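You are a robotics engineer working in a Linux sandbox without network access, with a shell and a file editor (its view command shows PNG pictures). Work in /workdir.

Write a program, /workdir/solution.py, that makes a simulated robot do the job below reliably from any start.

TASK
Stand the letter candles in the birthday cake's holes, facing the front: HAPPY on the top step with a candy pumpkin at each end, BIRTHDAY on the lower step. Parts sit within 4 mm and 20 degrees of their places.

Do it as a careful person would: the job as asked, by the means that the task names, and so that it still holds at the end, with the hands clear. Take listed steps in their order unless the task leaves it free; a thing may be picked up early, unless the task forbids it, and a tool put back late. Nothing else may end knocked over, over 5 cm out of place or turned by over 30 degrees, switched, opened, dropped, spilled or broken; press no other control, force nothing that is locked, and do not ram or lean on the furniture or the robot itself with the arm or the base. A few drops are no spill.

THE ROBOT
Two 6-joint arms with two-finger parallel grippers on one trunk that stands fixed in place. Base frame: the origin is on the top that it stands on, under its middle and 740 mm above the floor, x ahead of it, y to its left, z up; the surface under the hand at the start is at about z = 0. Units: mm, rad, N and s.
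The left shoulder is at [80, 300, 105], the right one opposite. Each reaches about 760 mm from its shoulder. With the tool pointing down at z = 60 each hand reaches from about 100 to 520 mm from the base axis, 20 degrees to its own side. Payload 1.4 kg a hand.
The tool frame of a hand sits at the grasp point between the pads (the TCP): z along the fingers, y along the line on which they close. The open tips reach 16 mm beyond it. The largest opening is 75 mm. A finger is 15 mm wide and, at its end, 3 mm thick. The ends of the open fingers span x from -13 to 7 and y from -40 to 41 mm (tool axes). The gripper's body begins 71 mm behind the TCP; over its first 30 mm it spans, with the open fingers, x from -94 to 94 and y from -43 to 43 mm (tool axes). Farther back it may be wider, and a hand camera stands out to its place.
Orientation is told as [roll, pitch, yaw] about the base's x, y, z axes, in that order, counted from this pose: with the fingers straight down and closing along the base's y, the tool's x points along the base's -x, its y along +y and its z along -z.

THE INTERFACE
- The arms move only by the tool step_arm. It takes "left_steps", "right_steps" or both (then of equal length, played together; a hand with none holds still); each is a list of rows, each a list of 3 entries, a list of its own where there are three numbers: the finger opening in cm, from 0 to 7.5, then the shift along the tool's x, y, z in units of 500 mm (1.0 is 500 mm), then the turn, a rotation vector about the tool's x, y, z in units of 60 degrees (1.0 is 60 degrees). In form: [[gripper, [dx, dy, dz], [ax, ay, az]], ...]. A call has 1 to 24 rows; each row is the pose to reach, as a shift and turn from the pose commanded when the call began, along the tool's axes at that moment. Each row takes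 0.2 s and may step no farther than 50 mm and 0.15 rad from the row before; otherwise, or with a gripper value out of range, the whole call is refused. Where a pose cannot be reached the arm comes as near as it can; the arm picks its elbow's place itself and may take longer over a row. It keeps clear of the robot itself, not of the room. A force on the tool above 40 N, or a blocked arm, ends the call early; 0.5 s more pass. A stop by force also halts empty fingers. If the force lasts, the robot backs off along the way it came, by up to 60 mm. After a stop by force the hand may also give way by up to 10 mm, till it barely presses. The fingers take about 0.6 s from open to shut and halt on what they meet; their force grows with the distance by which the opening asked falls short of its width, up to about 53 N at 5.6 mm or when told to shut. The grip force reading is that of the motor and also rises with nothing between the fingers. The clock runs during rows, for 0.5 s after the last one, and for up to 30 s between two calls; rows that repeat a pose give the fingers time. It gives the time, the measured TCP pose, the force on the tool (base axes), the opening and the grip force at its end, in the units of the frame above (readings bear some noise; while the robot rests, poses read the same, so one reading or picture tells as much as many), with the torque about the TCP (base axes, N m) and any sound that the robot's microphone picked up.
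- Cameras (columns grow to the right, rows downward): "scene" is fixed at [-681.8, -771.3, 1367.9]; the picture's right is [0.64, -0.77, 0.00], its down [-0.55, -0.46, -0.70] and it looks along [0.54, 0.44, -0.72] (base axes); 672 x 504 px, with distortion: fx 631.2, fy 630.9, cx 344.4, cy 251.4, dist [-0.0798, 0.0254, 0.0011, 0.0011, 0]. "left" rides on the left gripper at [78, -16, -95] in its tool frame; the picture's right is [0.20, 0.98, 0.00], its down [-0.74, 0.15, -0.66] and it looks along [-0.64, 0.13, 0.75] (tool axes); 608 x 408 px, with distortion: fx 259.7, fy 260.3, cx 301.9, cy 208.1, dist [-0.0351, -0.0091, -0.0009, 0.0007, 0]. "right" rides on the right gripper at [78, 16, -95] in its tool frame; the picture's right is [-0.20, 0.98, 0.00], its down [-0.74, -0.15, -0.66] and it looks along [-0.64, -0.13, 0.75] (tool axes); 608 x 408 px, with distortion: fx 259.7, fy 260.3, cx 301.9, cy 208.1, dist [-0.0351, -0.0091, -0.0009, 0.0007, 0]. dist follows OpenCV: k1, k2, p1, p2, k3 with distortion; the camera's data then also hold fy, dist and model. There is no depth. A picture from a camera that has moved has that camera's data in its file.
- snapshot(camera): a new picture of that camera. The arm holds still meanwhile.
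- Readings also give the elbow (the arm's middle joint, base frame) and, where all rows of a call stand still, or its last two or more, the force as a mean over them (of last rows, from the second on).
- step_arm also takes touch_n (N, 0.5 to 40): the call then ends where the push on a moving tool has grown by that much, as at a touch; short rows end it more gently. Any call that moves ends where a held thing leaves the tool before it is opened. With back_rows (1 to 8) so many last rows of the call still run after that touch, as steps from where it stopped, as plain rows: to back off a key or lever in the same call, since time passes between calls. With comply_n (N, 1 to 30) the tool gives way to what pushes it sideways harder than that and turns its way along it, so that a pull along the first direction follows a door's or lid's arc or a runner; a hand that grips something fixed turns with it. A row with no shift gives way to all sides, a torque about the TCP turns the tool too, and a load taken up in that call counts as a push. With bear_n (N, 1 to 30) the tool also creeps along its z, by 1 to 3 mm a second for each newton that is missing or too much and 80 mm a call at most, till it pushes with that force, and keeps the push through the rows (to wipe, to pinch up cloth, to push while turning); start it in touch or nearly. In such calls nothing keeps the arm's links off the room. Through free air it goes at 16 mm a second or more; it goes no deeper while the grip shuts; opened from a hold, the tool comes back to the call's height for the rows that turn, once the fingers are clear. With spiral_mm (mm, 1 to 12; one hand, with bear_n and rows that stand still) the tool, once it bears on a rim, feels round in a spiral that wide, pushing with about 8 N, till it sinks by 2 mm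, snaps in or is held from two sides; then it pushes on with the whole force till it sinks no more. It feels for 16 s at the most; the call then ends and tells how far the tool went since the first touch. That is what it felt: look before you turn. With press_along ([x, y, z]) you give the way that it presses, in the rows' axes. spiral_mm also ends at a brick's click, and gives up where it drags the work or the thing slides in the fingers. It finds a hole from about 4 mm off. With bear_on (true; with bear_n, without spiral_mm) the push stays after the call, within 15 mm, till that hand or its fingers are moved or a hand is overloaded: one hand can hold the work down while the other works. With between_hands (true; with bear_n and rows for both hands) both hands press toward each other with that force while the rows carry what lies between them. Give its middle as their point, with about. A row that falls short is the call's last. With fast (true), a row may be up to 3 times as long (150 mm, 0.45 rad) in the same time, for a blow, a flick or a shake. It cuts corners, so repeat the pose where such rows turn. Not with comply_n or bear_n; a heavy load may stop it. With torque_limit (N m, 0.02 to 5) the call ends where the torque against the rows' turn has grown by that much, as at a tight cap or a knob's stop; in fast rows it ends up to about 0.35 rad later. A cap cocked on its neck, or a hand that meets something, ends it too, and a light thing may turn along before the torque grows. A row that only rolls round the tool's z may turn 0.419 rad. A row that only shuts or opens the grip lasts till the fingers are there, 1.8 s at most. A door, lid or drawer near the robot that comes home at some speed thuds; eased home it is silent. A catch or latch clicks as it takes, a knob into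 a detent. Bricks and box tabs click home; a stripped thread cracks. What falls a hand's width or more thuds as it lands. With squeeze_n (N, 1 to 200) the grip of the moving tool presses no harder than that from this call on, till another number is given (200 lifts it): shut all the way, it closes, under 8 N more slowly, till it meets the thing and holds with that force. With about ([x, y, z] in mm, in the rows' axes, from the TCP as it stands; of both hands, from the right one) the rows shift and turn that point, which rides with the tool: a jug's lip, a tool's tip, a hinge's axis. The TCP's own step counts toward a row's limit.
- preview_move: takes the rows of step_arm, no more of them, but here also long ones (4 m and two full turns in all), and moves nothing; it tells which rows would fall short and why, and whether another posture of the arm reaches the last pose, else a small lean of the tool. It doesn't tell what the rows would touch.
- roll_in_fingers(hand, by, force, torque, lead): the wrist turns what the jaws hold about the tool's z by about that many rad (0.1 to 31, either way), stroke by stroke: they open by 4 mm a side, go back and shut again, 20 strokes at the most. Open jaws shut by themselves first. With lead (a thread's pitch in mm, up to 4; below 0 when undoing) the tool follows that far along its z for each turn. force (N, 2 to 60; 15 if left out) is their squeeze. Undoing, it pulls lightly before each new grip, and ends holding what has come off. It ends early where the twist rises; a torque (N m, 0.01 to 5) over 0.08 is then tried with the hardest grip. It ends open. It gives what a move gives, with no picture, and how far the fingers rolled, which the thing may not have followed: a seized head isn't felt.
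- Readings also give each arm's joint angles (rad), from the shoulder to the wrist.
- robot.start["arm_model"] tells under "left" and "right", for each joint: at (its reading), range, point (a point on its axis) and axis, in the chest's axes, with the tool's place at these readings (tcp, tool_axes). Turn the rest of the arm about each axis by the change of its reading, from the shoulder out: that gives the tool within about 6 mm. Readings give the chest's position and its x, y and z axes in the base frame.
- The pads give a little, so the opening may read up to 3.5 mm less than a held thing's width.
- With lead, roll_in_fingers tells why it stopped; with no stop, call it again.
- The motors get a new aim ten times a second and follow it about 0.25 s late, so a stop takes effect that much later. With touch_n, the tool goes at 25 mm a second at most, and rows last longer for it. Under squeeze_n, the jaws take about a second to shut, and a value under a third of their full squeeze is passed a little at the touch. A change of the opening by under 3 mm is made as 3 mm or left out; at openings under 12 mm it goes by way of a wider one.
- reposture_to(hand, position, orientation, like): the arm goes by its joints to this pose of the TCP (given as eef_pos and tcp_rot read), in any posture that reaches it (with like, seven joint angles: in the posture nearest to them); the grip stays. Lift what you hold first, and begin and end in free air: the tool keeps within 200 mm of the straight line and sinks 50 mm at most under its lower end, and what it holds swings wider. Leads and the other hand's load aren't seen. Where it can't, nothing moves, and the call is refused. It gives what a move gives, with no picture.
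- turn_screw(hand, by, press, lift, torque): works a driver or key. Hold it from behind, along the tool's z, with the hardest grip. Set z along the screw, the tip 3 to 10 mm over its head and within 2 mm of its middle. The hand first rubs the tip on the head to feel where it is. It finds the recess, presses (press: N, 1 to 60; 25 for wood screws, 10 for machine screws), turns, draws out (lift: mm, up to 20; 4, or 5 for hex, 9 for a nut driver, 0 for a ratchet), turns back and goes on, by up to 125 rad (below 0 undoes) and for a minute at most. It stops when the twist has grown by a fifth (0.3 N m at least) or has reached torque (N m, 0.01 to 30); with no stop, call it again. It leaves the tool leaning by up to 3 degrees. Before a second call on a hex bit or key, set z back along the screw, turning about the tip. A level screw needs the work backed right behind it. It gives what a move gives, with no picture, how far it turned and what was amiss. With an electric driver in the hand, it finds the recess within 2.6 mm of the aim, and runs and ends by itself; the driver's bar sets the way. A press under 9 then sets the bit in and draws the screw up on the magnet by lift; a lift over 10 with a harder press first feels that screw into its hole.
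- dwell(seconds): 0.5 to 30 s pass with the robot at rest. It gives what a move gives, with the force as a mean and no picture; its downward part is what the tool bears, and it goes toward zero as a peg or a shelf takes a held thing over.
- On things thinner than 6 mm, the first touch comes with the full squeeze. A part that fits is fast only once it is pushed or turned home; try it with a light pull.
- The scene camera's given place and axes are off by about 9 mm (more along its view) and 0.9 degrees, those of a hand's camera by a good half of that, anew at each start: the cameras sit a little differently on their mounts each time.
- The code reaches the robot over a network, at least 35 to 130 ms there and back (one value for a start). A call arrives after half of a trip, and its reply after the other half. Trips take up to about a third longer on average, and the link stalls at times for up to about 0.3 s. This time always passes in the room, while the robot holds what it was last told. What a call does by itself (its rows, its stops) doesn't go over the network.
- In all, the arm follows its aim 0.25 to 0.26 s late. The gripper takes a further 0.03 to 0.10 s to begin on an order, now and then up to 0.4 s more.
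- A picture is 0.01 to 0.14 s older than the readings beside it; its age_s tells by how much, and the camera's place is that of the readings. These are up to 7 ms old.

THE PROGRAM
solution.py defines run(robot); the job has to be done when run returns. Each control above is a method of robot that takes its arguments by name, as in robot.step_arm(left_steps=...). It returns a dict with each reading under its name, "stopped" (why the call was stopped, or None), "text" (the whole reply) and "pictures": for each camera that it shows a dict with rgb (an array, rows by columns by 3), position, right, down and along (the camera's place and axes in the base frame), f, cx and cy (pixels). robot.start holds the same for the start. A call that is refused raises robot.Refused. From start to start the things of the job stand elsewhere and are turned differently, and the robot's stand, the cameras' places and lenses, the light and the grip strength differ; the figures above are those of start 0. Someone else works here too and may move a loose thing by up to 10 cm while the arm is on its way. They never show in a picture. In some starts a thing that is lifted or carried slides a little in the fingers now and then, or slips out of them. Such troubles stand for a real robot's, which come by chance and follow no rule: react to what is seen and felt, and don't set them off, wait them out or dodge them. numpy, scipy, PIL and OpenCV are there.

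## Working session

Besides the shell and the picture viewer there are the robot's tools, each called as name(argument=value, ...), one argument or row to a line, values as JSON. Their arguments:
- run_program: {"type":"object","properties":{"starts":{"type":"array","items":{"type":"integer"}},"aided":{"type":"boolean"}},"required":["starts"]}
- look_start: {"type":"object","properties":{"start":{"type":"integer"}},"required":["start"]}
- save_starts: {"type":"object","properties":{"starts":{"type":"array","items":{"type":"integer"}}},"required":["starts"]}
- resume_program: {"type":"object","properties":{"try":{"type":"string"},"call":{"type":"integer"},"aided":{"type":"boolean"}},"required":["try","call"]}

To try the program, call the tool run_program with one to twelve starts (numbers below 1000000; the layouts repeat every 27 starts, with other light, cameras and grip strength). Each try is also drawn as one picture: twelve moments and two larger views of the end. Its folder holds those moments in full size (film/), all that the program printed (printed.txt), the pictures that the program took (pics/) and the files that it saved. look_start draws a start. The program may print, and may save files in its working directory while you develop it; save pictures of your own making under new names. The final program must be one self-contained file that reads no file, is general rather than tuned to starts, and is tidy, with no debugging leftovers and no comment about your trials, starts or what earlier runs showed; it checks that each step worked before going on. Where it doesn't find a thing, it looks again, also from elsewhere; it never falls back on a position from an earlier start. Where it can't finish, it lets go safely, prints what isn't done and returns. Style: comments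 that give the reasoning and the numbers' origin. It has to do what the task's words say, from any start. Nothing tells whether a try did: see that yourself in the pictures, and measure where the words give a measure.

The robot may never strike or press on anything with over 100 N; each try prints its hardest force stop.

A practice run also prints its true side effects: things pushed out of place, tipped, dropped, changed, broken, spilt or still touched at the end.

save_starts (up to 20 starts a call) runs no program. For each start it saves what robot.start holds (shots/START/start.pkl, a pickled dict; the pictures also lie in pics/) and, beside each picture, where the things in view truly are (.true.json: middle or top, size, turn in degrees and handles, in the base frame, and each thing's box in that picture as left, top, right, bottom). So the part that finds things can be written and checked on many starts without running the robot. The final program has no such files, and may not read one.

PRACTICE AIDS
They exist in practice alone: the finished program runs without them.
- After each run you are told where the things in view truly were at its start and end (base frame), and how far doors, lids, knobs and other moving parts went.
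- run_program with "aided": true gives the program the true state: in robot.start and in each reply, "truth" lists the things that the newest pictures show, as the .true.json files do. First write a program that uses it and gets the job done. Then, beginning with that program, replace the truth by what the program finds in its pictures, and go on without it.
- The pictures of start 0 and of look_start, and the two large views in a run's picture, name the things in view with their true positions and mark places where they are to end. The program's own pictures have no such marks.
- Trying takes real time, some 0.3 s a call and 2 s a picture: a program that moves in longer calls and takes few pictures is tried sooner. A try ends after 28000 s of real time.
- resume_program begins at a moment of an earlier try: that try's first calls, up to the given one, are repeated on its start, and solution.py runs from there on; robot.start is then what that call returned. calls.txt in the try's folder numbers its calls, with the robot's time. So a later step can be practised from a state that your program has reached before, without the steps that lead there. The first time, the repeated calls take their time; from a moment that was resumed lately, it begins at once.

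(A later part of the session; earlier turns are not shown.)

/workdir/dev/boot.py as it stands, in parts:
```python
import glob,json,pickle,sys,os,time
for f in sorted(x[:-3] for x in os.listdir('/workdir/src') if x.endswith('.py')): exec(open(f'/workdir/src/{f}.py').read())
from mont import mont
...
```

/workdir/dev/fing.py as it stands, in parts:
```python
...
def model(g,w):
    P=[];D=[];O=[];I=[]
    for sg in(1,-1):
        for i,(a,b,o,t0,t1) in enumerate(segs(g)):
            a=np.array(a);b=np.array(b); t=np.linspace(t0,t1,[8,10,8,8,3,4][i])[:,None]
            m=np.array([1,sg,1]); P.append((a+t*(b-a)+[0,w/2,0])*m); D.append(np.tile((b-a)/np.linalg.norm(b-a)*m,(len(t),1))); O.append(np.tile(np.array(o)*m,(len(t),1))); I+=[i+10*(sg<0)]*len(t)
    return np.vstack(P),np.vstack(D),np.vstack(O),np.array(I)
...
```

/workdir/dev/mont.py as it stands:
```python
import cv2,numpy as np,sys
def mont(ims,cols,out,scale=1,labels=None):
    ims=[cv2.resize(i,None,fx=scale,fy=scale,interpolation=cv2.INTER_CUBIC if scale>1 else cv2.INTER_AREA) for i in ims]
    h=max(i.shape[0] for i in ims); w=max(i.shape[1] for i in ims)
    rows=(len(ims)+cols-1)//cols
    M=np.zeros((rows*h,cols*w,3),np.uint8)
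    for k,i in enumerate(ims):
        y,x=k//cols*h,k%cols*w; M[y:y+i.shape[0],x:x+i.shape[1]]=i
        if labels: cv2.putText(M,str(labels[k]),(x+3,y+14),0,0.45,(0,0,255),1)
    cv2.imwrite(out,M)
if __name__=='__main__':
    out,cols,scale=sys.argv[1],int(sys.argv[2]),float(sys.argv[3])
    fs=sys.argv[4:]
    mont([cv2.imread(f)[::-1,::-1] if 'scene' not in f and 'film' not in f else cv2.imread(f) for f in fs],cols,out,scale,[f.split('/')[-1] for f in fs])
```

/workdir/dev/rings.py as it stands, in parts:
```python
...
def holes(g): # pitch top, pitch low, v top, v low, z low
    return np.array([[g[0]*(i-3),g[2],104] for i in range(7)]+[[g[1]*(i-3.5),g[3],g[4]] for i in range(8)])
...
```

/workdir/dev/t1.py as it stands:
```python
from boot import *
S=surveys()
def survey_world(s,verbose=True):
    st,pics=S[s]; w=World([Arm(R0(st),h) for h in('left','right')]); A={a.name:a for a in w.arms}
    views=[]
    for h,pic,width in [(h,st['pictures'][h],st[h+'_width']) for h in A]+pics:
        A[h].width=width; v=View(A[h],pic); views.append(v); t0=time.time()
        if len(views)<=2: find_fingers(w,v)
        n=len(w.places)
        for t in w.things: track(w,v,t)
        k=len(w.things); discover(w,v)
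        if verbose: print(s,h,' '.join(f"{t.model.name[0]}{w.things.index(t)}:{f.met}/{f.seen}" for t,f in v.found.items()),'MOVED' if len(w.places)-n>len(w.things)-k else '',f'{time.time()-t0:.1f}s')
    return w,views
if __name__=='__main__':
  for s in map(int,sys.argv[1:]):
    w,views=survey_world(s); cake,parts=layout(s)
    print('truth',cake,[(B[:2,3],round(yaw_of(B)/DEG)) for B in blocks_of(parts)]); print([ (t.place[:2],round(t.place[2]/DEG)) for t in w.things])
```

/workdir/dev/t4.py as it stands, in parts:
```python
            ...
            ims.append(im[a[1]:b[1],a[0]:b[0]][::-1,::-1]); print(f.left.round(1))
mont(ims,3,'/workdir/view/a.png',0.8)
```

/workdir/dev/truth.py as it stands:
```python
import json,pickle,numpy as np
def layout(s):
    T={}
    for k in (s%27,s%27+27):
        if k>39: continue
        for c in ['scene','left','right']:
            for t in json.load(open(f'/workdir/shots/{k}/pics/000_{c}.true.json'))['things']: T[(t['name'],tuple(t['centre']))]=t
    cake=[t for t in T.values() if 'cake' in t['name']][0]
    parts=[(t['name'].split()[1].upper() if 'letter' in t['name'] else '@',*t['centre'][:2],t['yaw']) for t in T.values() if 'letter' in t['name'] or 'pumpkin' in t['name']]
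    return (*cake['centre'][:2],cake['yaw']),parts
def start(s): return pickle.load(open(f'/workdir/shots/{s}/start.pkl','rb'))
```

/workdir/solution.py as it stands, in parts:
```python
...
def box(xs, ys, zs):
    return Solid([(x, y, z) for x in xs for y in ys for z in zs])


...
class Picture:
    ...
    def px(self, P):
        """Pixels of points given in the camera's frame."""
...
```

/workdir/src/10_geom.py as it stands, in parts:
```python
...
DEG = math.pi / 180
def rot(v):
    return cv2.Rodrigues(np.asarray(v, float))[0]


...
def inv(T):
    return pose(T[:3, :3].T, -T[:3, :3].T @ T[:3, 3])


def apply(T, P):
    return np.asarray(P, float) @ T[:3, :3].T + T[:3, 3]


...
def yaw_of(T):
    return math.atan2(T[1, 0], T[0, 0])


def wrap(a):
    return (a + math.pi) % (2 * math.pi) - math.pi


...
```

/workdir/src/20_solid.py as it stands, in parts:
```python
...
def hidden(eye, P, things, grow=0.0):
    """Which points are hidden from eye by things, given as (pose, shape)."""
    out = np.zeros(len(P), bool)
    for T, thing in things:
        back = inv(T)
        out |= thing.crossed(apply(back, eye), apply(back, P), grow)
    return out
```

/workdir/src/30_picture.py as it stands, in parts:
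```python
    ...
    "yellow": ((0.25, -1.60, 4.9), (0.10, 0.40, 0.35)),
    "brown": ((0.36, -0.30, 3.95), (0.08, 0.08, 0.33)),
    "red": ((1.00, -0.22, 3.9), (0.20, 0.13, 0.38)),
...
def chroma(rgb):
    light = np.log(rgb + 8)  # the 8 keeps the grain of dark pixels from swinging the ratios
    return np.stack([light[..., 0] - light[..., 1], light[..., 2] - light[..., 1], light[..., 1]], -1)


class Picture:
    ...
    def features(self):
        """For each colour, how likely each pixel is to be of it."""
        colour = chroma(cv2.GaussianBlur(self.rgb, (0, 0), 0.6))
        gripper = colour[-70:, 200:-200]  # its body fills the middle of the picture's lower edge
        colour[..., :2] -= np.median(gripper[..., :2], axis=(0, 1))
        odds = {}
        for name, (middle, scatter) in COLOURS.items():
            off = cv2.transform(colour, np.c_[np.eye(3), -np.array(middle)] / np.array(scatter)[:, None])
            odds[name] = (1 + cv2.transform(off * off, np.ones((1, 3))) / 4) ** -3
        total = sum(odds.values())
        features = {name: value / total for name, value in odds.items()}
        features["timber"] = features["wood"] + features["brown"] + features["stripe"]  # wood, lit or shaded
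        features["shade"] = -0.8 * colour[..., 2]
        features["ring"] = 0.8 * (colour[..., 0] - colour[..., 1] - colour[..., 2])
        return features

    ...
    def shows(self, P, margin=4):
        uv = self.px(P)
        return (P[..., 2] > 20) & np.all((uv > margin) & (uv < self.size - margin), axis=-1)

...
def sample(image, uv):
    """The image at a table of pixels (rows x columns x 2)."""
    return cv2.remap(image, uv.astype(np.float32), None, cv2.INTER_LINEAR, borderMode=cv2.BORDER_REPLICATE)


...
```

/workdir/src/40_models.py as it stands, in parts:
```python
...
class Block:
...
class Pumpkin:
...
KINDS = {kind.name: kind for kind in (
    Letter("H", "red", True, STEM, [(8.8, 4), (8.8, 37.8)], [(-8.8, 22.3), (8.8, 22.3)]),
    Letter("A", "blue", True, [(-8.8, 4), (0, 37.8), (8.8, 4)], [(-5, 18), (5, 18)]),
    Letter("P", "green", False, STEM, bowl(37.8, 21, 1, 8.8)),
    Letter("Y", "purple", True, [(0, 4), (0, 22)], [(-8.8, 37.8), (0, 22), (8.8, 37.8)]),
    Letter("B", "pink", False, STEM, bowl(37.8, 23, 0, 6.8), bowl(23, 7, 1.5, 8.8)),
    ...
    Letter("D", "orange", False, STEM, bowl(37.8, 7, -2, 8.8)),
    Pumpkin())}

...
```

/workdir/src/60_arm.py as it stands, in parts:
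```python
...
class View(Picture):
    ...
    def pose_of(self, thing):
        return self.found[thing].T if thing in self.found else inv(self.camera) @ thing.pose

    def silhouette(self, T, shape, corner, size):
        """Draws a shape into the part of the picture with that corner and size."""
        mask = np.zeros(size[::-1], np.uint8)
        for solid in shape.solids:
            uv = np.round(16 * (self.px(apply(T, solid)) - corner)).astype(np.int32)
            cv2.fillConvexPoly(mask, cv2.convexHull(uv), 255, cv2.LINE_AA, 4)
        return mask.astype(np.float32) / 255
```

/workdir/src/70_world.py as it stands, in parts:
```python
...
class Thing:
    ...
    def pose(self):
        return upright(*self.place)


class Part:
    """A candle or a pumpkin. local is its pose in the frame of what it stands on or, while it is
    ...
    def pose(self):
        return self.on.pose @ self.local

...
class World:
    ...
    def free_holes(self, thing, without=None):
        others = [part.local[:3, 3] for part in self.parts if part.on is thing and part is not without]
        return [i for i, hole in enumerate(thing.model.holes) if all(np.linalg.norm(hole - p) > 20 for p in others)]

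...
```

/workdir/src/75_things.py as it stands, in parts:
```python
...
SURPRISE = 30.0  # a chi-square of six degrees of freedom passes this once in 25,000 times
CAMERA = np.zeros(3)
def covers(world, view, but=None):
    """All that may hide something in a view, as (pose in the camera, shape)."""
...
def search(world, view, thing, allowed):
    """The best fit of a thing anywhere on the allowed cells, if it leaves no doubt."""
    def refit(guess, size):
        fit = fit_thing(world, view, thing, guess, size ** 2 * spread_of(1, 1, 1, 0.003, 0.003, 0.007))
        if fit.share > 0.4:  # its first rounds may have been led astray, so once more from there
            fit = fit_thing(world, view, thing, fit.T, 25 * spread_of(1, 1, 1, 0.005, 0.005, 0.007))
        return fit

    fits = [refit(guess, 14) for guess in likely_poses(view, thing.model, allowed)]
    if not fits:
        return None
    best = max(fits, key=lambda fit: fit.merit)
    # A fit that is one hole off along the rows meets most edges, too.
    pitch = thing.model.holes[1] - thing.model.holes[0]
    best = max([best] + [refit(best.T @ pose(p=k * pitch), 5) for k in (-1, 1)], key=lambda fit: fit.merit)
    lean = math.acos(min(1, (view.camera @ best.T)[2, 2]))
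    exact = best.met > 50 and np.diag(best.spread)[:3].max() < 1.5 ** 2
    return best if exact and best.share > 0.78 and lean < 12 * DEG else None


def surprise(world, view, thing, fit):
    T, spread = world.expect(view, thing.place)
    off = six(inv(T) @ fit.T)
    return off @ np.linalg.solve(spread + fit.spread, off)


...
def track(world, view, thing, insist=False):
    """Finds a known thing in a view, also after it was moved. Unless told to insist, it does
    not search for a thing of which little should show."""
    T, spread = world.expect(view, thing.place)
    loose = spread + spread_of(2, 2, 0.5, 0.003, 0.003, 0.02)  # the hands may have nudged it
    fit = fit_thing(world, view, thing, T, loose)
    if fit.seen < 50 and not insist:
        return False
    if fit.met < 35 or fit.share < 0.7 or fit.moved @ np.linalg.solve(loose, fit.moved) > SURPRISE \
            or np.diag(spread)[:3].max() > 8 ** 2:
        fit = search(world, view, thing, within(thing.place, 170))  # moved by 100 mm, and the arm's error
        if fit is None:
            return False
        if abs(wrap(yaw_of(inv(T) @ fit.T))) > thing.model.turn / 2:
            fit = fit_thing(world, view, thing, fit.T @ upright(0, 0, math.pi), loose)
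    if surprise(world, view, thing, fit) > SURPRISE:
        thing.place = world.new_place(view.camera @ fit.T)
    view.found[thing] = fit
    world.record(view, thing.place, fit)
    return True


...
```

```bash
cd /workdir; python - <<'E'
p='/workdir/src/75_things.py'; s=open(p).read()
s=s.replace("""    exact = best.met > 50 and np.diag(best.spread)[:3].max() < 1.5 ** 2
    return best if exact and best.share > 0.78 and lean < 12 * DEG else None
""","""    return best if beyond_doubt(best) and lean < 12 * DEG else None


def beyond_doubt(fit):
    \"\"\"Right fits meet four fifths of their edges or more, and from nearby are good to a millimetre.\"\"\"
    return fit.met > 50 and fit.share > 0.76 and np.diag(fit.spread)[:3].max() < 1.5 ** 2
""")
s=s.replace("""    if surprise(world, view, thing, fit) > SURPRISE:
        thing.place""","""    if surprise(world, view, thing, fit) > SURPRISE:
        if not beyond_doubt(fit):
            return False
        thing.place""")
open(p,'w').write(s)
E
cat > src/77_parts.py <<'E'


# --------------------------------------------------------------------------------------
# Finding the candles and the pumpkins
# --------------------------------------------------------------------------------------

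def patch(image, corner, size):
    return sample(image, corner + np.indices(size[::-1]).transpose(1, 2, 0)[..., ::-1])


def resemblance(view, kind, T, reach):
    """How well a part at the pose T, give or take reach pixels, covers the pixels of its colour
    and no others (0 to 1), and the ray to its middle where it does so best."""
    shape, colour = kind.pieces[0]
    uv = view.px(apply(T, np.concatenate(shape.solids)))
    corner = np.floor(uv.min(axis=0)).astype(int) - 3
    size = np.ceil(uv.max(axis=0)).astype(int) + 4 - corner
    drawn = cv2.GaussianBlur(view.silhouette(T, shape, corner, size), (0, 0), 0.6)
    seen = patch(view.features[colour], corner - reach, size + 2 * reach)
    both = 2 * cv2.matchTemplate(seen, drawn, cv2.TM_CCORR)
    _, score, _, shift = cv2.minMaxLoc(both / (both + cv2.matchTemplate(seen, drawn, cv2.TM_SQDIFF) + 1e-6))
    return score, view.rays([view.px(apply(T, kind.middle)) + shift - reach])[0]


def onto_level(T, ray, height):
    """Where a ray from the camera meets a level of a thing at the pose T, in the thing's frame."""
    back = inv(T)
    way = back[:3, :3] @ ray
    return back[:3, 3] + way * (height - back[2, 3]) / way[2]


def in_sight(world, view, P, but=None):
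    return view.shows(P) & ~hidden(CAMERA, P, covers(world, view, but))


YAWS = np.arange(24) * 15 * DEG


def recognise(world, views, thing, hole):
    """Which part stands at a hole: (kind, its foot's place, the evidence for each yaw), or None."""
    spot = thing.model.holes[hole]
    corners = spot + box((-8, 8), (-8, 8), (5, 30))
    views = [view for view in views if thing in view.found
             and in_sight(world, view, apply(view.pose_of(thing), corners)).all()]
    views = sorted(views, key=lambda view: np.linalg.norm(apply(view.pose_of(thing), spot)))[:4]
    best, most = None, 0.0
    for kind in KINDS.values():
        evidence, places, top = np.zeros(len(YAWS)), [], 0.0
        for view in views:
            T = view.pose_of(thing)
            middle = apply(T, spot + kind.middle)
            scale = view.focal[0] / middle[2]  # pixels to the millimetre
            reach = round(16 * scale)  # a part may stand beside its hole
            around = patch(view.features[kind.pieces[0][1]], view.px(middle) - 2 * reach, np.array([4 * reach] * 2))
            if around.sum() < 120 * scale ** 2:  # the thinnest letter covers twice that many square mm
                continue
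            yaws = YAWS[:1 if kind is Pumpkin else 12 if kind.symmetric else 24]
            scores, rays = zip(*[resemblance(view, kind, T @ pose(rot([0, 0, yaw]), spot), reach) for yaw in yaws])
            evidence += scale * np.maximum(np.resize(scores, len(YAWS)) - 0.5, 0)
            if max(scores) > 0.7:
                top = max(top, *scores)
                places.append(onto_level(T, rays[np.argmax(scores)], spot[2] + kind.middle[2]) - kind.middle)
        if top > 0.78 and evidence.max() > most:
            best, most = (kind, np.median(places, axis=0), evidence), evidence.max()
    return best


def inspect(world, views, thing):
    """Adds the parts that stand in a thing's holes and are not known yet."""
    found = [(hole, recognise(world, views, thing, hole)) for hole in world.free_holes(thing)]
    found = [(hole, *result) for hole, result in found if result]
    # Letters on one block mostly face one way. That settles those that look alike from both sides.
    common = sum((evidence - np.roll(evidence, 12) for _, _, _, evidence in found), np.zeros(len(YAWS)))
    front = np.angle(common @ np.exp(1j * YAWS))
    for hole, kind, foot, evidence in found:
        k = (evidence * (1 + 0.02 * np.sign(np.cos(YAWS - front)))).argmax()
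        before, top, after = evidence[[k - 1, k, (k + 1) % len(YAWS)]]
        yaw = YAWS[k] + 7.5 * DEG * (before - after) / (before - 2 * top + after - 1e-9)
        if np.linalg.norm(foot - thing.model.holes[hole]) < 5:
            foot = thing.model.holes[hole]
        world.parts.append(Part(kind, thing, pose(rot([0, 0, yaw]), foot)))
    thing.inspected = True
E
python - <<'E'
p='/workdir/src/40_models.py'; s=open(p).read()
s=s.replace("    Pumpkin())}","    Pumpkin)}")
open(p,'w').write(s)
E
cd dev; cat > t6.py <<'E'
from t1 import *
import boot
_r=boot.resemblance
for s in map(int,sys.argv[1:]):
    w,views=survey_world(s,False); cake,parts=layout(s)
    for v in views:
        for t in w.things:
            if t not in v.found: track(w,v,t)
    print(s,'places',len(w.places),[[i for i,v in enumerate(views) if t in v.found] for t in w.things])
    for b in w.blocks:
        t0=time.time()
        R=[recognise(w,views,b,h) for h in range(8)]
        print('  ',[(r[0].name[0],(r[1]-Block.holes[h])[:2].round().tolist(),round(float(r[2].max()),2),round(float(np.roll(r[2],12)[r[2].argmax()]/r[2].max()),2)) if r else None for h,r in enumerate(R)],'%.1fs'%(time.time()-t0))
        inspect(w,views,b)
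    o=''
    for p in w.parts:
        T=p.pose; c=min(parts,key=lambda c:math.hypot(c[1]-T[0,3],c[2]-T[1,3]))
        o+=f" {p.kind.name[0]}{c[0]}"+(f"{wrap(yaw_of(T)-c[3]*DEG)/DEG:+.0f}" if c[0]!='@' else '')
    print('  ',len(w.parts),o)
E
(OMP_NUM_THREADS=1 python t6.py 55 56 58 61 > /tmp/a.txt & OMP_NUM_THREADS=1 python t6.py 63 65 3 > /tmp/b.txt; wait); cat /tmp/a.txt /tmp/b.txt
```

```text
55 places 3 [[2, 3, 4, 5, 6, 7, 8, 9, 10, 11], [0, 2, 3, 11], [1, 5, 6, 7, 8, 9, 10, 11]]
   [('A', [0.0, 0.0], 0.86, 1.0), ('p', [1.0, 14.0], 1.19, 1.0), ('R', [1.0, -1.0], 0.94, 0.92), ('Y', [2.0, -2.0], 0.93, 1.0), ('P', [0.0, -1.0], 1.68, 0.84), ('B', [-0.0, -0.0], 1.63, 0.96), ('D', [1.0, -2.0], 1.52, 0.95), ('A', [1.0, -0.0], 1.54, 1.0)] 3.4s
   [('I', [-1.0, -1.0], 1.5, 1.0), ('P', [-0.0, -0.0], 1.66, 0.75), ('H', [-0.0, 0.0], 1.36, 1.0), ('Y', [0.0, -0.0], 1.22, 1.0), ('p', [0.0, -0.0], 1.29, 1.0), None, ('H', [-0.0, -0.0], 1.84, 1.0), ('T', [-0.0, -0.0], 0.93, 1.0)] 2.3s
   15  AA-4 p@ RR+16 YY+10 PP+1 BB-1 DD-1 AA-5 II-8 PP-5 HH+4 YY+2 p@ HH+1 TT+1
56 places 3 [[3, 4, 5, 6, 8, 9, 10, 11], [3, 9, 10, 11], [4, 5, 6, 8]]
   [('A', [-1.0, -0.0], 0.53, 1.0), ('p', [0.0, 0.0], 0.78, 1.0), ('R', [2.0, -2.0], 0.67, 0.98), ('Y', [5.0, -2.0], 0.5, 1.0), ('P', [2.0, -0.0], 1.14, 0.79), ('B', [1.0, 0.0], 0.79, 0.97), ('D', [-0.0, -0.0], 0.59, 0.97), ('A', [0.0, 0.0], 0.64, 1.0)] 4.6s
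   [('I', [-4.0, -1.0], 1.0, 1.0), ('P', [0.0, -0.0], 0.75, 0.87), ('H', [0.0, -0.0], 0.51, 1.0), None, ('p', [0.0, -0.0], 0.86, 1.0), ('H', [49.0, 1.0], 0.34, 1.0), ('H', [-2.0, -0.0], 0.8, 1.0), None] 2.9s
   14  AA-19 p@ RR-18 YY-11 PP-4 BB-3 DD-9 AA-10 II+17 PP+6 HH+2 p@ HH+13 HH+6
58 places 3 [[2, 3, 4, 5, 6, 8, 9, 10, 11], [0, 2, 3, 11], [6, 7, 8, 9, 10, 11]]
   [('A', [-0.0, -0.0], 0.91, 1.0), ('p', [0.0, -0.0], 1.01, 1.0), ('R', [1.0, -0.0], 0.99, 0.91), ('Y', [1.0, -1.0], 1.07, 1.0), ('P', [0.0, -1.0], 1.43, 0.83), ('B', [0.0, -0.0], 1.37, 0.97), ('D', [-0.0, -0.0], 1.55, 0.94), ('A', [0.0, -0.0], 1.63, 1.0)] 2.8s
   [('I', [0.0, -0.0], 1.5, 1.0), ('P', [0.0, -0.0], 1.48, 0.71), ('H', [0.0, 0.0], 1.12, 1.0), ('Y', [1.0, -1.0], 0.82, 1.0), ('p', [-1.0, -0.0], 0.62, 1.0), None, ('H', [1.0, -0.0], 1.45, 1.0), None] 1.7s
   14  AA-1 p@ RR+16 YY+7 PP-1 BB-5 DD-1 AA-5 II-1 PP-7 HH+5 YY+1 p@ HH+1
61 places 3 [[2, 3, 4, 5, 6, 7, 8, 9, 10, 11], [0, 2, 3, 4, 5, 6, 10, 11], [1, 6, 7, 8]]
   [('A', [-0.0, -0.0], 1.23, 1.0), ('p', [0.0, -0.0], 1.53, 1.0), ('R', [1.0, 1.0], 1.48, 0.89), ('Y', [2.0, -1.0], 1.13, 1.0), ('P', [-0.0, -0.0], 2.13, 0.87), ('B', [-0.0, -0.0], 2.14, 0.96), ('D', [0.0, -1.0], 2.04, 0.92), ('A', [1.0, 0.0], 1.56, 1.0)] 2.8s
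   [('I', [-0.0, -0.0], 1.61, 1.0), ('P', [0.0, 0.0], 1.23, 0.74), ('H', [0.0, 0.0], 0.96, 1.0), ('Y', [-0.0, -0.0], 0.85, 1.0), ('p', [0.0, 0.0], 0.95, 1.0), None, ('H', [0.0, 0.0], 0.86, 1.0), None] 1.8s
   14  AA-0 p@ RR+15 YY+4 PP-1 BB-0 DD+0 AA-5 II-1 PP-4 HH-1 YY+1 p@ HH-4
63 places 3 [[2, 3, 4, 5, 6, 8, 9, 10, 11], [0, 2, 3, 11], [1, 4, 6, 7, 8, 9, 10, 11]]
   [('A', [0.0, -0.0], 0.76, 1.0), ('p', [-0.0, -0.0], 0.75, 1.0), ('R', [0.0, -0.0], 0.84, 0.95), ('Y', [-0.0, -0.0], 0.83, 1.0), ('P', [0.0, -1.0], 1.59, 0.73), ('B', [1.0, 0.0], 1.01, 0.97), ('D', [1.0, -1.0], 1.25, 0.9), ('A', [2.0, -1.0], 0.77, 1.0)] 3.6s
   [('I', [-1.0, -0.0], 1.73, 1.0), ('P', [-0.0, -0.0], 1.75, 0.79), ('H', [0.0, -0.0], 1.51, 1.0), ('Y', [1.0, -1.0], 1.43, 1.0), ('p', [-0.0, -0.0], 1.93, 1.0), None, ('H', [0.0, -0.0], 1.6, 1.0), ('T', [0.0, 0.0], 0.95, 1.0)] 3.0s
   15  AA-11 p@ RR-10 YY+4 PP-9 BB-15 DD-9 AA-11 II-4 PP-2 HH-1 YY+4 p@ HH+3 TT+9
65 places 3 [[3, 4, 5, 6, 8, 9, 10, 11], [0, 2, 3, 10, 11], [1, 5, 6, 7, 8, 9, 10, 11]]
   [('A', [-1.0, -0.0], 1.24, 1.0), ('p', [-0.0, -0.0], 1.1, 1.0), ('R', [-0.0, -0.0], 0.96, 0.95), ('Y', [2.0, -2.0], 0.95, 1.0), ('P', [1.0, -1.0], 1.24, 0.74), ('B', [2.0, -0.0], 1.47, 0.98), ('D', [0.0, -1.0], 1.28, 0.92), ('A', [-0.0, -0.0], 1.48, 1.0)] 4.1s
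   [('I', [-1.0, -0.0], 1.5, 1.0), ('P', [-0.0, -0.0], 1.56, 0.77), ('H', [0.0, -0.0], 1.29, 1.0), ('Y', [0.0, -0.0], 1.03, 1.0), ('p', [-1.0, -1.0], 1.92, 1.0), None, ('H', [-0.0, -1.0], 1.66, 1.0), ('T', [0.0, -1.0], 0.82, 1.0)] 2.1s
   15  AA-9 p@ RR-14 YY+4 PP-8 BB-7 DD-9 AA-7 II-9 PP-6 HH+6 YY+3 p@ HH+2 TT-2
3 places 5 [[12, 13, 15, 16, 18, 23, 24, 25, 26, 28, 29, 30, 31, 32, 33, 34, 35, 36, 37, 38, 39, 40, 41, 42, 43], [1, 17, 26, 28, 29, 30, 33, 41], [14]]
   [('I', [-0.0, -0.0], 1.97, 1.0), ('P', [-0.0, -0.0], 2.08, 0.74), ('H', [-0.0, -0.0], 1.88, 1.0), ('Y', [0.0, -1.0], 1.82, 1.0), ('p', [0.0, -0.0], 1.57, 1.0), ('H', [35.0, 6.0], 0.21, 1.0), ('H', [-0.0, -0.0], 1.33, 1.0), ('T', [-1.0, -0.0], 1.43, 1.0)] 3.6s
   [('A', [-2.0, -0.0], 0.47, 1.0), ('p', [-1.0, 1.0], 0.45, 1.0), ('R', [-2.0, -1.0], 0.52, 0.89), ('Y', [-1.0, 0.0], 0.89, 1.0), None, None, ('D', [-1.0, 0.0], 0.54, 0.96), None] 1.2s
   13  II-1 PP-4 HH-4 YY-6 p@ HH-6 HH-7 TT-13 AA+3 p@ RR-3 YY-3 DD-6
```

```bash
cd /workdir/dev; cat > t7.py <<'E'
from t1 import *
ims=[]
for s in map(int,sys.argv[1:]):
    w,views=survey_world(s,False)
    b=[b for b in w.blocks if b.place[1]<0][0]; h=7 if abs(wrap(b.place[2]-90*DEG))<1 else 0
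    V=sorted([v for v in views if b in v.found and v.shows(apply(v.pose_of(b),Block.holes[h]+[0,0,20]),25)],key=lambda v:np.linalg.norm(apply(v.pose_of(b),Block.holes[h])))[:3]
    for v in V:
        T=v.pose_of(b)@pose(rot([0,0,math.pi]),Block.holes[h]); c=v.px(apply(T,[0,0,20])).astype(int)-35; size=np.array([70,70])
        sil=v.silhouette(T,KINDS['T'].pieces[0][0],c,size)
        row=[patch(v.rgb,c,size)[...,::-1]]+[np.dstack([255*x]*3) for x in(patch(v.features['brown'],c,size),patch(v.features['stripe'],c,size),sil)]
        ims.append(np.hstack([x[::-1,::-1] for x in row]).astype(np.uint8))
        col=chroma(cv2.GaussianBlur(v.rgb,(0,0),.6)); col[...,:2]-=np.median(col[-70:,200:-200,:2],axis=(0,1)); m=cv2.erode(sil,np.ones((3,3)))>.9
        print(s,np.median(patch(col,c,size)[m],0),patch(col,c,size)[m].std(0))
mont(ims,3,'/workdir/view/a.png',2)
E
OMP_NUM_THREADS=1 python t7.py 55 58 61 63 65 56
```

```text
55 [ 0.37 -0.29  4.2 ] [0.05 0.06 0.13]
55 [ 0.37 -0.29  4.21] [0.06 0.06 0.15]
55 [ 0.38 -0.33  4.24] [0.05 0.08 0.17]
58 [ 0.38 -0.32  4.1 ] [0.06 0.08 0.16]
58 [ 0.36 -0.28  4.27] [0.06 0.08 0.19]
58 [ 0.38 -0.35  4.2 ] [0.05 0.07 0.18]
61 [ 0.32 -0.16  4.61] [0.04 0.04 0.11]
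61 [ 0.37 -0.32  4.3 ] [0.06 0.06 0.16]
61 [ 0.36 -0.27  4.27] [0.05 0.09 0.28]
63 [ 0.37 -0.28  4.45] [0.06 0.07 0.18]
63 [ 0.36 -0.29  4.22] [0.04 0.06 0.12]
63 [ 0.38 -0.31  4.28] [0.06 0.06 0.22]
65 [ 0.36 -0.23  4.41] [0.07 0.06 0.1 ]
65 [ 0.38 -0.32  4.2 ] [0.06 0.09 0.13]
65 [ 0.37 -0.31  4.23] [0.06 0.08 0.18]
56 [ 0.35 -0.27  4.23] [0.05 0.08 0.3 ]
```

View /workdir/view/a.png

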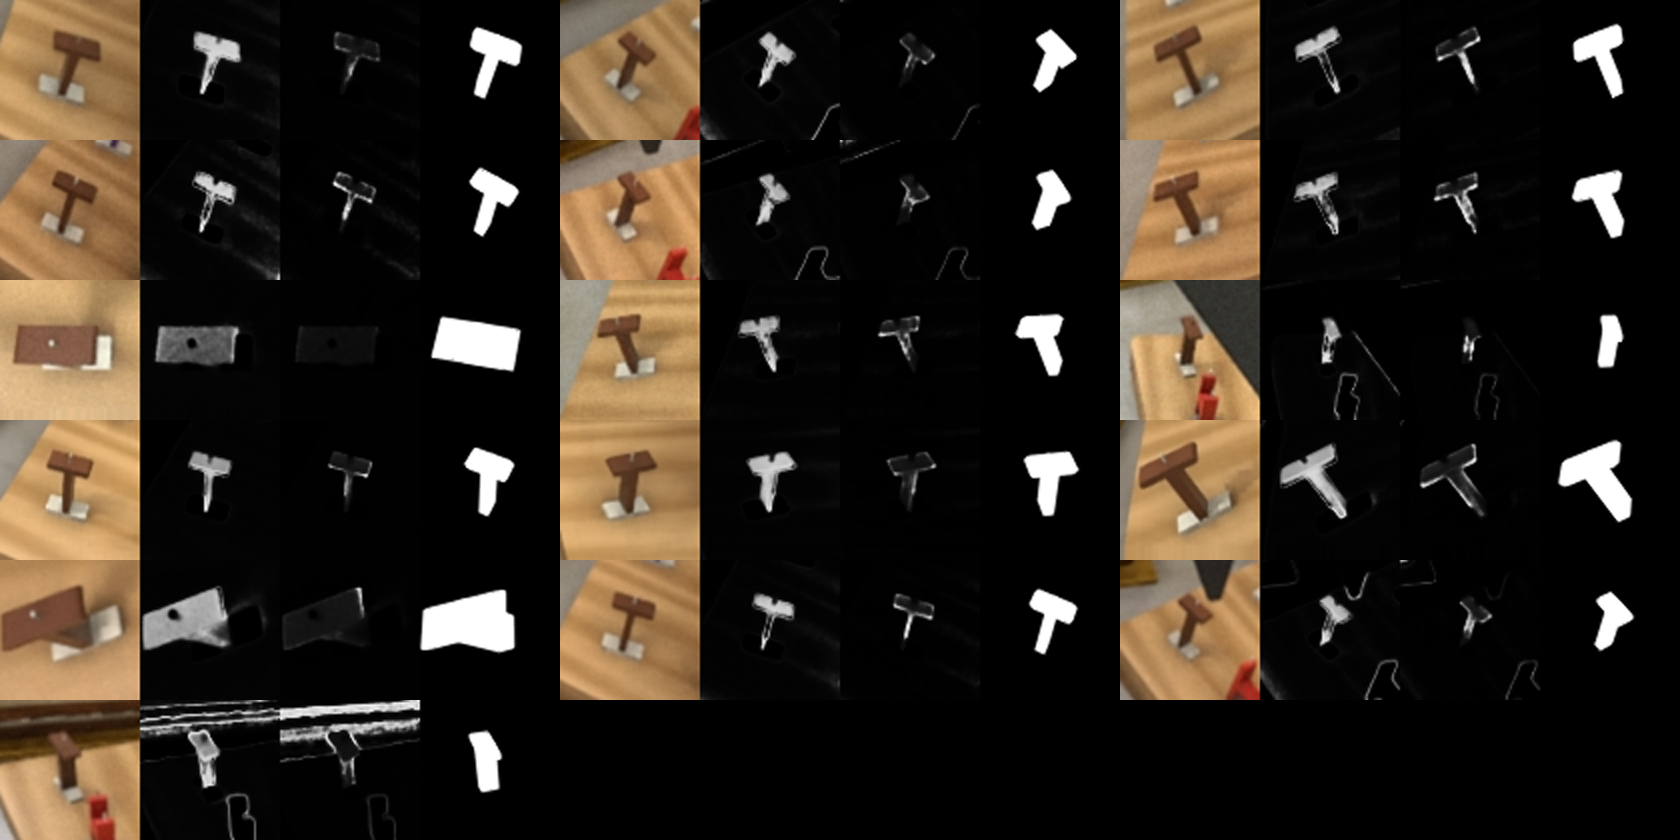

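```bash
cd /workdir; python - <<'E'
import re
p='/workdir/src/30_picture.py'; s=open(p).read()
s=s.replace('"brown": ((0.36, -0.30, 3.95), (0.08, 0.08, 0.33)),','"brown": ((0.36, -0.28, 4.15), (0.08, 0.09, 0.33)),')
s=s.replace("""        features["timber"] = features["wood"] + features["brown"] + features["stripe"]  # wood, lit or shaded
""","""        features["brown"] += features["stripe"]  # the T, in its shades, spans both
        features["timber"] = features["wood"] + features["brown"]  # wood, lit or shaded
""")
open(p,'w').write(s)
p='/workdir/src/60_arm.py'; s=open(p).read()
s=s.replace("""        mask = np.zeros(size[::-1], np.uint8)
        for solid in shape.solids:
            uv = np.round(16 * (self.px(apply(T, solid)) - corner)).astype(np.int32)
            cv2.fillConvexPoly(mask, cv2.convexHull(uv), 255, cv2.LINE_AA, 4)
        return mask.astype(np.float32) / 255
""","""        mask = np.zeros(4 * size[::-1], np.float32)  # four times as fine, as OpenCV fills a little wide
        for solid in shape.solids:
            uv = np.round(4 * (self.px(apply(T, solid)) - corner) + 1.5).astype(np.int32)
            cv2.fillConvexPoly(mask, cv2.convexHull(uv), 1.0)
        return cv2.resize(mask, tuple(size), interpolation=cv2.INTER_AREA)
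""")
open(p,'w').write(s)
p='/workdir/src/77_parts.py'; s=open(p).read()
s=s.replace("""            evidence += scale * np.maximum(np.resize(scores, len(YAWS)) - 0.5, 0)
            if max(scores) > 0.7:
                top = max(top, *scores)
                places.append(onto_level(T, rays[np.argmax(scores)], spot[2] + kind.middle[2]) - kind.middle)
""","""            foot = onto_level(T, rays[np.argmax(scores)], spot[2] + kind.middle[2]) - kind.middle
            if max(scores) > 0.7 and np.linalg.norm(foot - spot) < 20:
                evidence += scale * np.maximum(np.resize(scores, len(YAWS)) - 0.5, 0)
                top = max(top, *scores)
                places.append(foot)
""")
s=s.replace("        if top > 0.78 and","        DBG(kind.name,top)\n        if top > 0.78 and")
open(p,'w').write(s)
p='/workdir/dev/boot.py'; s=open(p).read()
s=s.replace("for f in sorted(x[:-3]","def DBG(*a): pass\nfor f in sorted(x[:-3]")
open(p,'w').write(s)
p='/workdir/dev/t6.py'; s=open(p).read()
s=s.replace("        R=[recognise","        tops=[]; boot.DBG=lambda k,t: tops.append(k[0]+'%.2f'%t) if t else None\n        R=[recognise").replace("        inspect(w","        print('     ',*tops); inspect(w")
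open(p,'w').write(s)
E
cd dev; (OMP_NUM_THREADS=1 python t6.py 55 56 58 > /tmp/a.txt & OMP_NUM_THREADS=1 python t6.py 61 63 65 > /tmp/b.txt; wait); cat /tmp/a.txt /tmp/b.txt
```

```text
55 places 3 [[2, 3, 4, 5, 6, 7, 8, 9, 10, 11], [0, 2, 3, 11], [1, 5, 6, 7, 8, 9, 10, 11]]
   [('A', [0.0, 0.0], 1.02, 1.0), ('p', [0.0, 14.0], 1.22, 1.0), ('R', [1.0, -1.0], 1.11, 0.91), ('Y', [1.0, -1.0], 1.17, 1.0), ('P', [0.0, -1.0], 1.75, 0.82), ('B', [0.0, -0.0], 1.77, 0.95), ('D', [-0.0, -0.0], 1.67, 0.92), ('A', [1.0, -0.0], 1.74, 1.0)] 5.5s
      A0.94 D0.82 p0.98 R0.95 Y0.92 P0.98 B0.99 D0.95 p0.89 A0.97
   [('I', [-1.0, -1.0], 1.55, 1.0), ('P', [-0.0, -0.0], 1.76, 0.75), ('H', [-0.0, 0.0], 1.53, 1.0), ('Y', [0.0, -0.0], 1.45, 1.0), ('p', [0.0, -0.0], 1.36, 1.0), None, ('H', [-0.0, -0.0], 2.01, 1.0), ('T', [0.0, -0.0], 1.6, 1.0)] 3.7s
      I0.98 P0.98 H0.94 Y0.92 D0.83 p0.97 H0.96 T0.94
   15  AA+0 p@ RR+4 YY+6 PP+0 BB-1 DD+0 AA-3 II-5 PP-4 HH+2 YY+2 p@ HH+0 TT+0
56 places 3 [[3, 4, 5, 6, 8, 9, 10, 11], [3, 9, 10, 11], [4, 5, 6, 8]]
   [('A', [0.0, -1.0], 0.61, 1.0), ('p', [-0.0, -0.0], 0.84, 1.0), ('R', [8.0, -1.0], 0.8, 0.98), ('Y', [0.0, 0.0], 0.59, 1.0), ('P', [3.0, -0.0], 1.24, 0.77), ('B', [2.0, 0.0], 0.91, 0.98), ('D', [-0.0, -0.0], 0.68, 0.96), ('A', [3.0, -0.0], 0.74, 1.0)] 7.9s
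      A0.96 D0.88 p0.96 R0.88 Y0.90 P0.97 B0.95 D0.90 p0.77 A0.91
   [('I', [-5.0, -1.0], 1.07, 1.0), ('P', [0.0, 0.0], 0.85, 0.82), ('H', [0.0, -0.0], 0.57, 1.0), ('Y', [2.0, -2.0], 0.24, 1.0), ('p', [0.0, -0.0], 0.97, 1.0), None, ('H', [-2.0, -0.0], 0.88, 1.0), ('T', [-1.0, -1.0], 0.84, 1.0)] 5.1s
      I0.98 P0.98 H0.93 Y0.84 D0.87 p0.95 H0.73 H0.94 T0.90
   15  AA-12 p@ RR-13 YY-4 PP-1 BB-2 DD-6 AA-4 II+8 PP+4 HH+2 YY+26 p@ HH+5 TT-0
58 places 3 [[2, 3, 4, 5, 6, 8, 9, 10, 11], [0, 2, 3, 11], [6, 7, 8, 9, 10, 11]]
   [('A', [-0.0, -0.0], 1.07, 1.0), ('p', [-0.0, -0.0], 1.05, 1.0), ('R', [0.0, -0.0], 1.16, 0.91), ('Y', [1.0, -1.0], 1.3, 1.0), ('P', [0.0, -1.0], 1.47, 0.82), ('B', [0.0, 0.0], 1.46, 0.94), ('D', [0.0, -1.0], 1.71, 0.91), ('A', [0.0, -0.0], 1.83, 1.0)] 5.2s
      A0.95 D0.86 p0.97 R0.95 Y0.94 P0.99 B0.98 T0.71 D0.95 p0.87 A0.97
   [('I', [0.0, -0.0], 1.56, 1.0), ('P', [0.0, 0.0], 1.59, 0.7), ('H', [0.0, 0.0], 1.31, 1.0), ('Y', [-0.0, -1.0], 1.08, 1.0), ('p', [-1.0, -0.0], 0.64, 1.0), None, ('H', [0.0, -0.0], 1.62, 1.0), ('T', [0.0, -0.0], 1.53, 1.0)] 3.4s
      I0.98 P0.99 H0.94 Y0.90 D0.82 p0.96 H0.95 T0.95
   15  AA-0 p@ RR+3 YY+4 PP-2 BB-3 DD+0 AA-3 II-0 PP-4 HH+3 YY+2 p@ HH+1 TT+2
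61 places 3 [[2, 3, 4, 5, 6, 7, 8, 9, 10, 11], [0, 2, 3, 4, 5, 6, 10, 11], [1, 6, 7, 8]]
   [('A', [-0.0, 0.0], 1.38, 1.0), ('p', [-0.0, -0.0], 1.57, 1.0), ('R', [1.0, -0.0], 1.63, 0.91), ('Y', [2.0, -1.0], 1.35, 1.0), ('P', [-0.0, -0.0], 2.16, 0.85), ('B', [0.0, -0.0], 2.25, 0.94), ('D', [0.0, -1.0], 2.2, 0.89), ('A', [1.0, 0.0], 1.74, 1.0)] 4.8s
      A0.96 D0.88 p0.97 R0.95 Y0.95 P0.99 B0.99 D0.97 p0.86 A0.97
   [('I', [-0.0, -0.0], 1.71, 1.0), ('P', [-1.0, -1.0], 1.3, 0.75), ('H', [-0.0, 0.0], 1.1, 1.0), ('Y', [-0.0, 0.0], 1.01, 1.0), ('p', [0.0, 0.0], 0.99, 1.0), None, ('H', [-0.0, 0.0], 0.98, 1.0), ('T', [-0.0, -0.0], 1.48, 1.0)] 2.8s
      I0.98 P0.98 H0.93 Y0.92 D0.84 p0.95 H0.93 T0.92
   15  AA+1 p@ RR+8 YY+2 PP-2 BB-1 DD+1 AA-3 II-1 PP-2 HH-1 YY+1 p@ HH-2 TT-1
63 places 3 [[2, 3, 4, 5, 6, 8, 9, 10, 11], [0, 2, 3, 11], [1, 4, 6, 7, 8, 9, 10, 11]]
   [('A', [1.0, -2.0], 0.88, 1.0), ('p', [-0.0, -0.0], 0.79, 1.0), ('R', [-0.0, 0.0], 1.01, 0.96), ('Y', [0.0, -1.0], 1.06, 1.0), ('P', [0.0, -1.0], 1.63, 0.72), ('B', [0.0, -0.0], 1.08, 0.94), ('D', [1.0, -1.0], 1.41, 0.87), ('A', [2.0, -1.0], 0.91, 1.0)] 5.7s
      A0.97 D0.81 p0.92 R0.94 Y0.94 P0.98 B0.98 D0.97 p0.90 A0.97
   [('I', [-1.0, -0.0], 1.8, 1.0), ('P', [-0.0, -0.0], 1.85, 0.78), ('H', [0.0, -0.0], 1.66, 1.0), ('Y', [1.0, -1.0], 1.64, 1.0), ('p', [-0.0, -0.0], 1.97, 1.0), None, ('H', [0.0, -0.0], 1.74, 1.0), ('T', [0.0, 0.0], 1.69, 1.0)] 4.4s
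      I0.98 P0.99 H0.94 Y0.92 D0.89 p0.96 H0.95 T0.94
   15  AA-8 p@ RR-6 YY+2 PP-5 BB-9 DD-6 AA-10 II-2 PP-1 HH-1 YY+3 p@ HH+1 TT+3
65 places 3 [[3, 4, 5, 6, 8, 9, 10, 11], [0, 2, 3, 10, 11], [1, 5, 6, 7, 8, 9, 10, 11]]
   [('A', [-0.0, -1.0], 1.41, 1.0), ('p', [-0.0, -0.0], 1.16, 1.0), ('R', [4.0, -2.0], 1.09, 0.97), ('Y', [0.0, -0.0], 1.17, 1.0), ('P', [1.0, -1.0], 1.32, 0.73), ('B', [0.0, -0.0], 1.61, 0.97), ('D', [-0.0, -0.0], 1.44, 0.9), ('A', [0.0, -0.0], 1.66, 1.0)] 7.8s
      A0.97 D0.82 p0.95 R0.95 Y0.93 P0.98 B0.98 D0.96 p0.83 A0.99
   [('I', [-1.0, -0.0], 1.56, 1.0), ('P', [-0.0, -0.0], 1.69, 0.78), ('H', [0.0, -0.0], 1.46, 1.0), ('Y', [0.0, -0.0], 1.29, 1.0), ('p', [-0.0, -0.0], 1.95, 1.0), None, ('H', [0.0, -1.0], 1.83, 1.0), ('T', [0.0, 0.0], 1.75, 1.0)] 4.2s
      I0.98 P0.98 H0.94 Y0.90 D0.87 p0.96 H0.93 T0.92
   15  AA-7 p@ RR-10 YY+0 PP-4 BB-6 DD-6 AA-5 II-5 PP-3 HH+5 YY+2 p@ HH+1 TT-0
```

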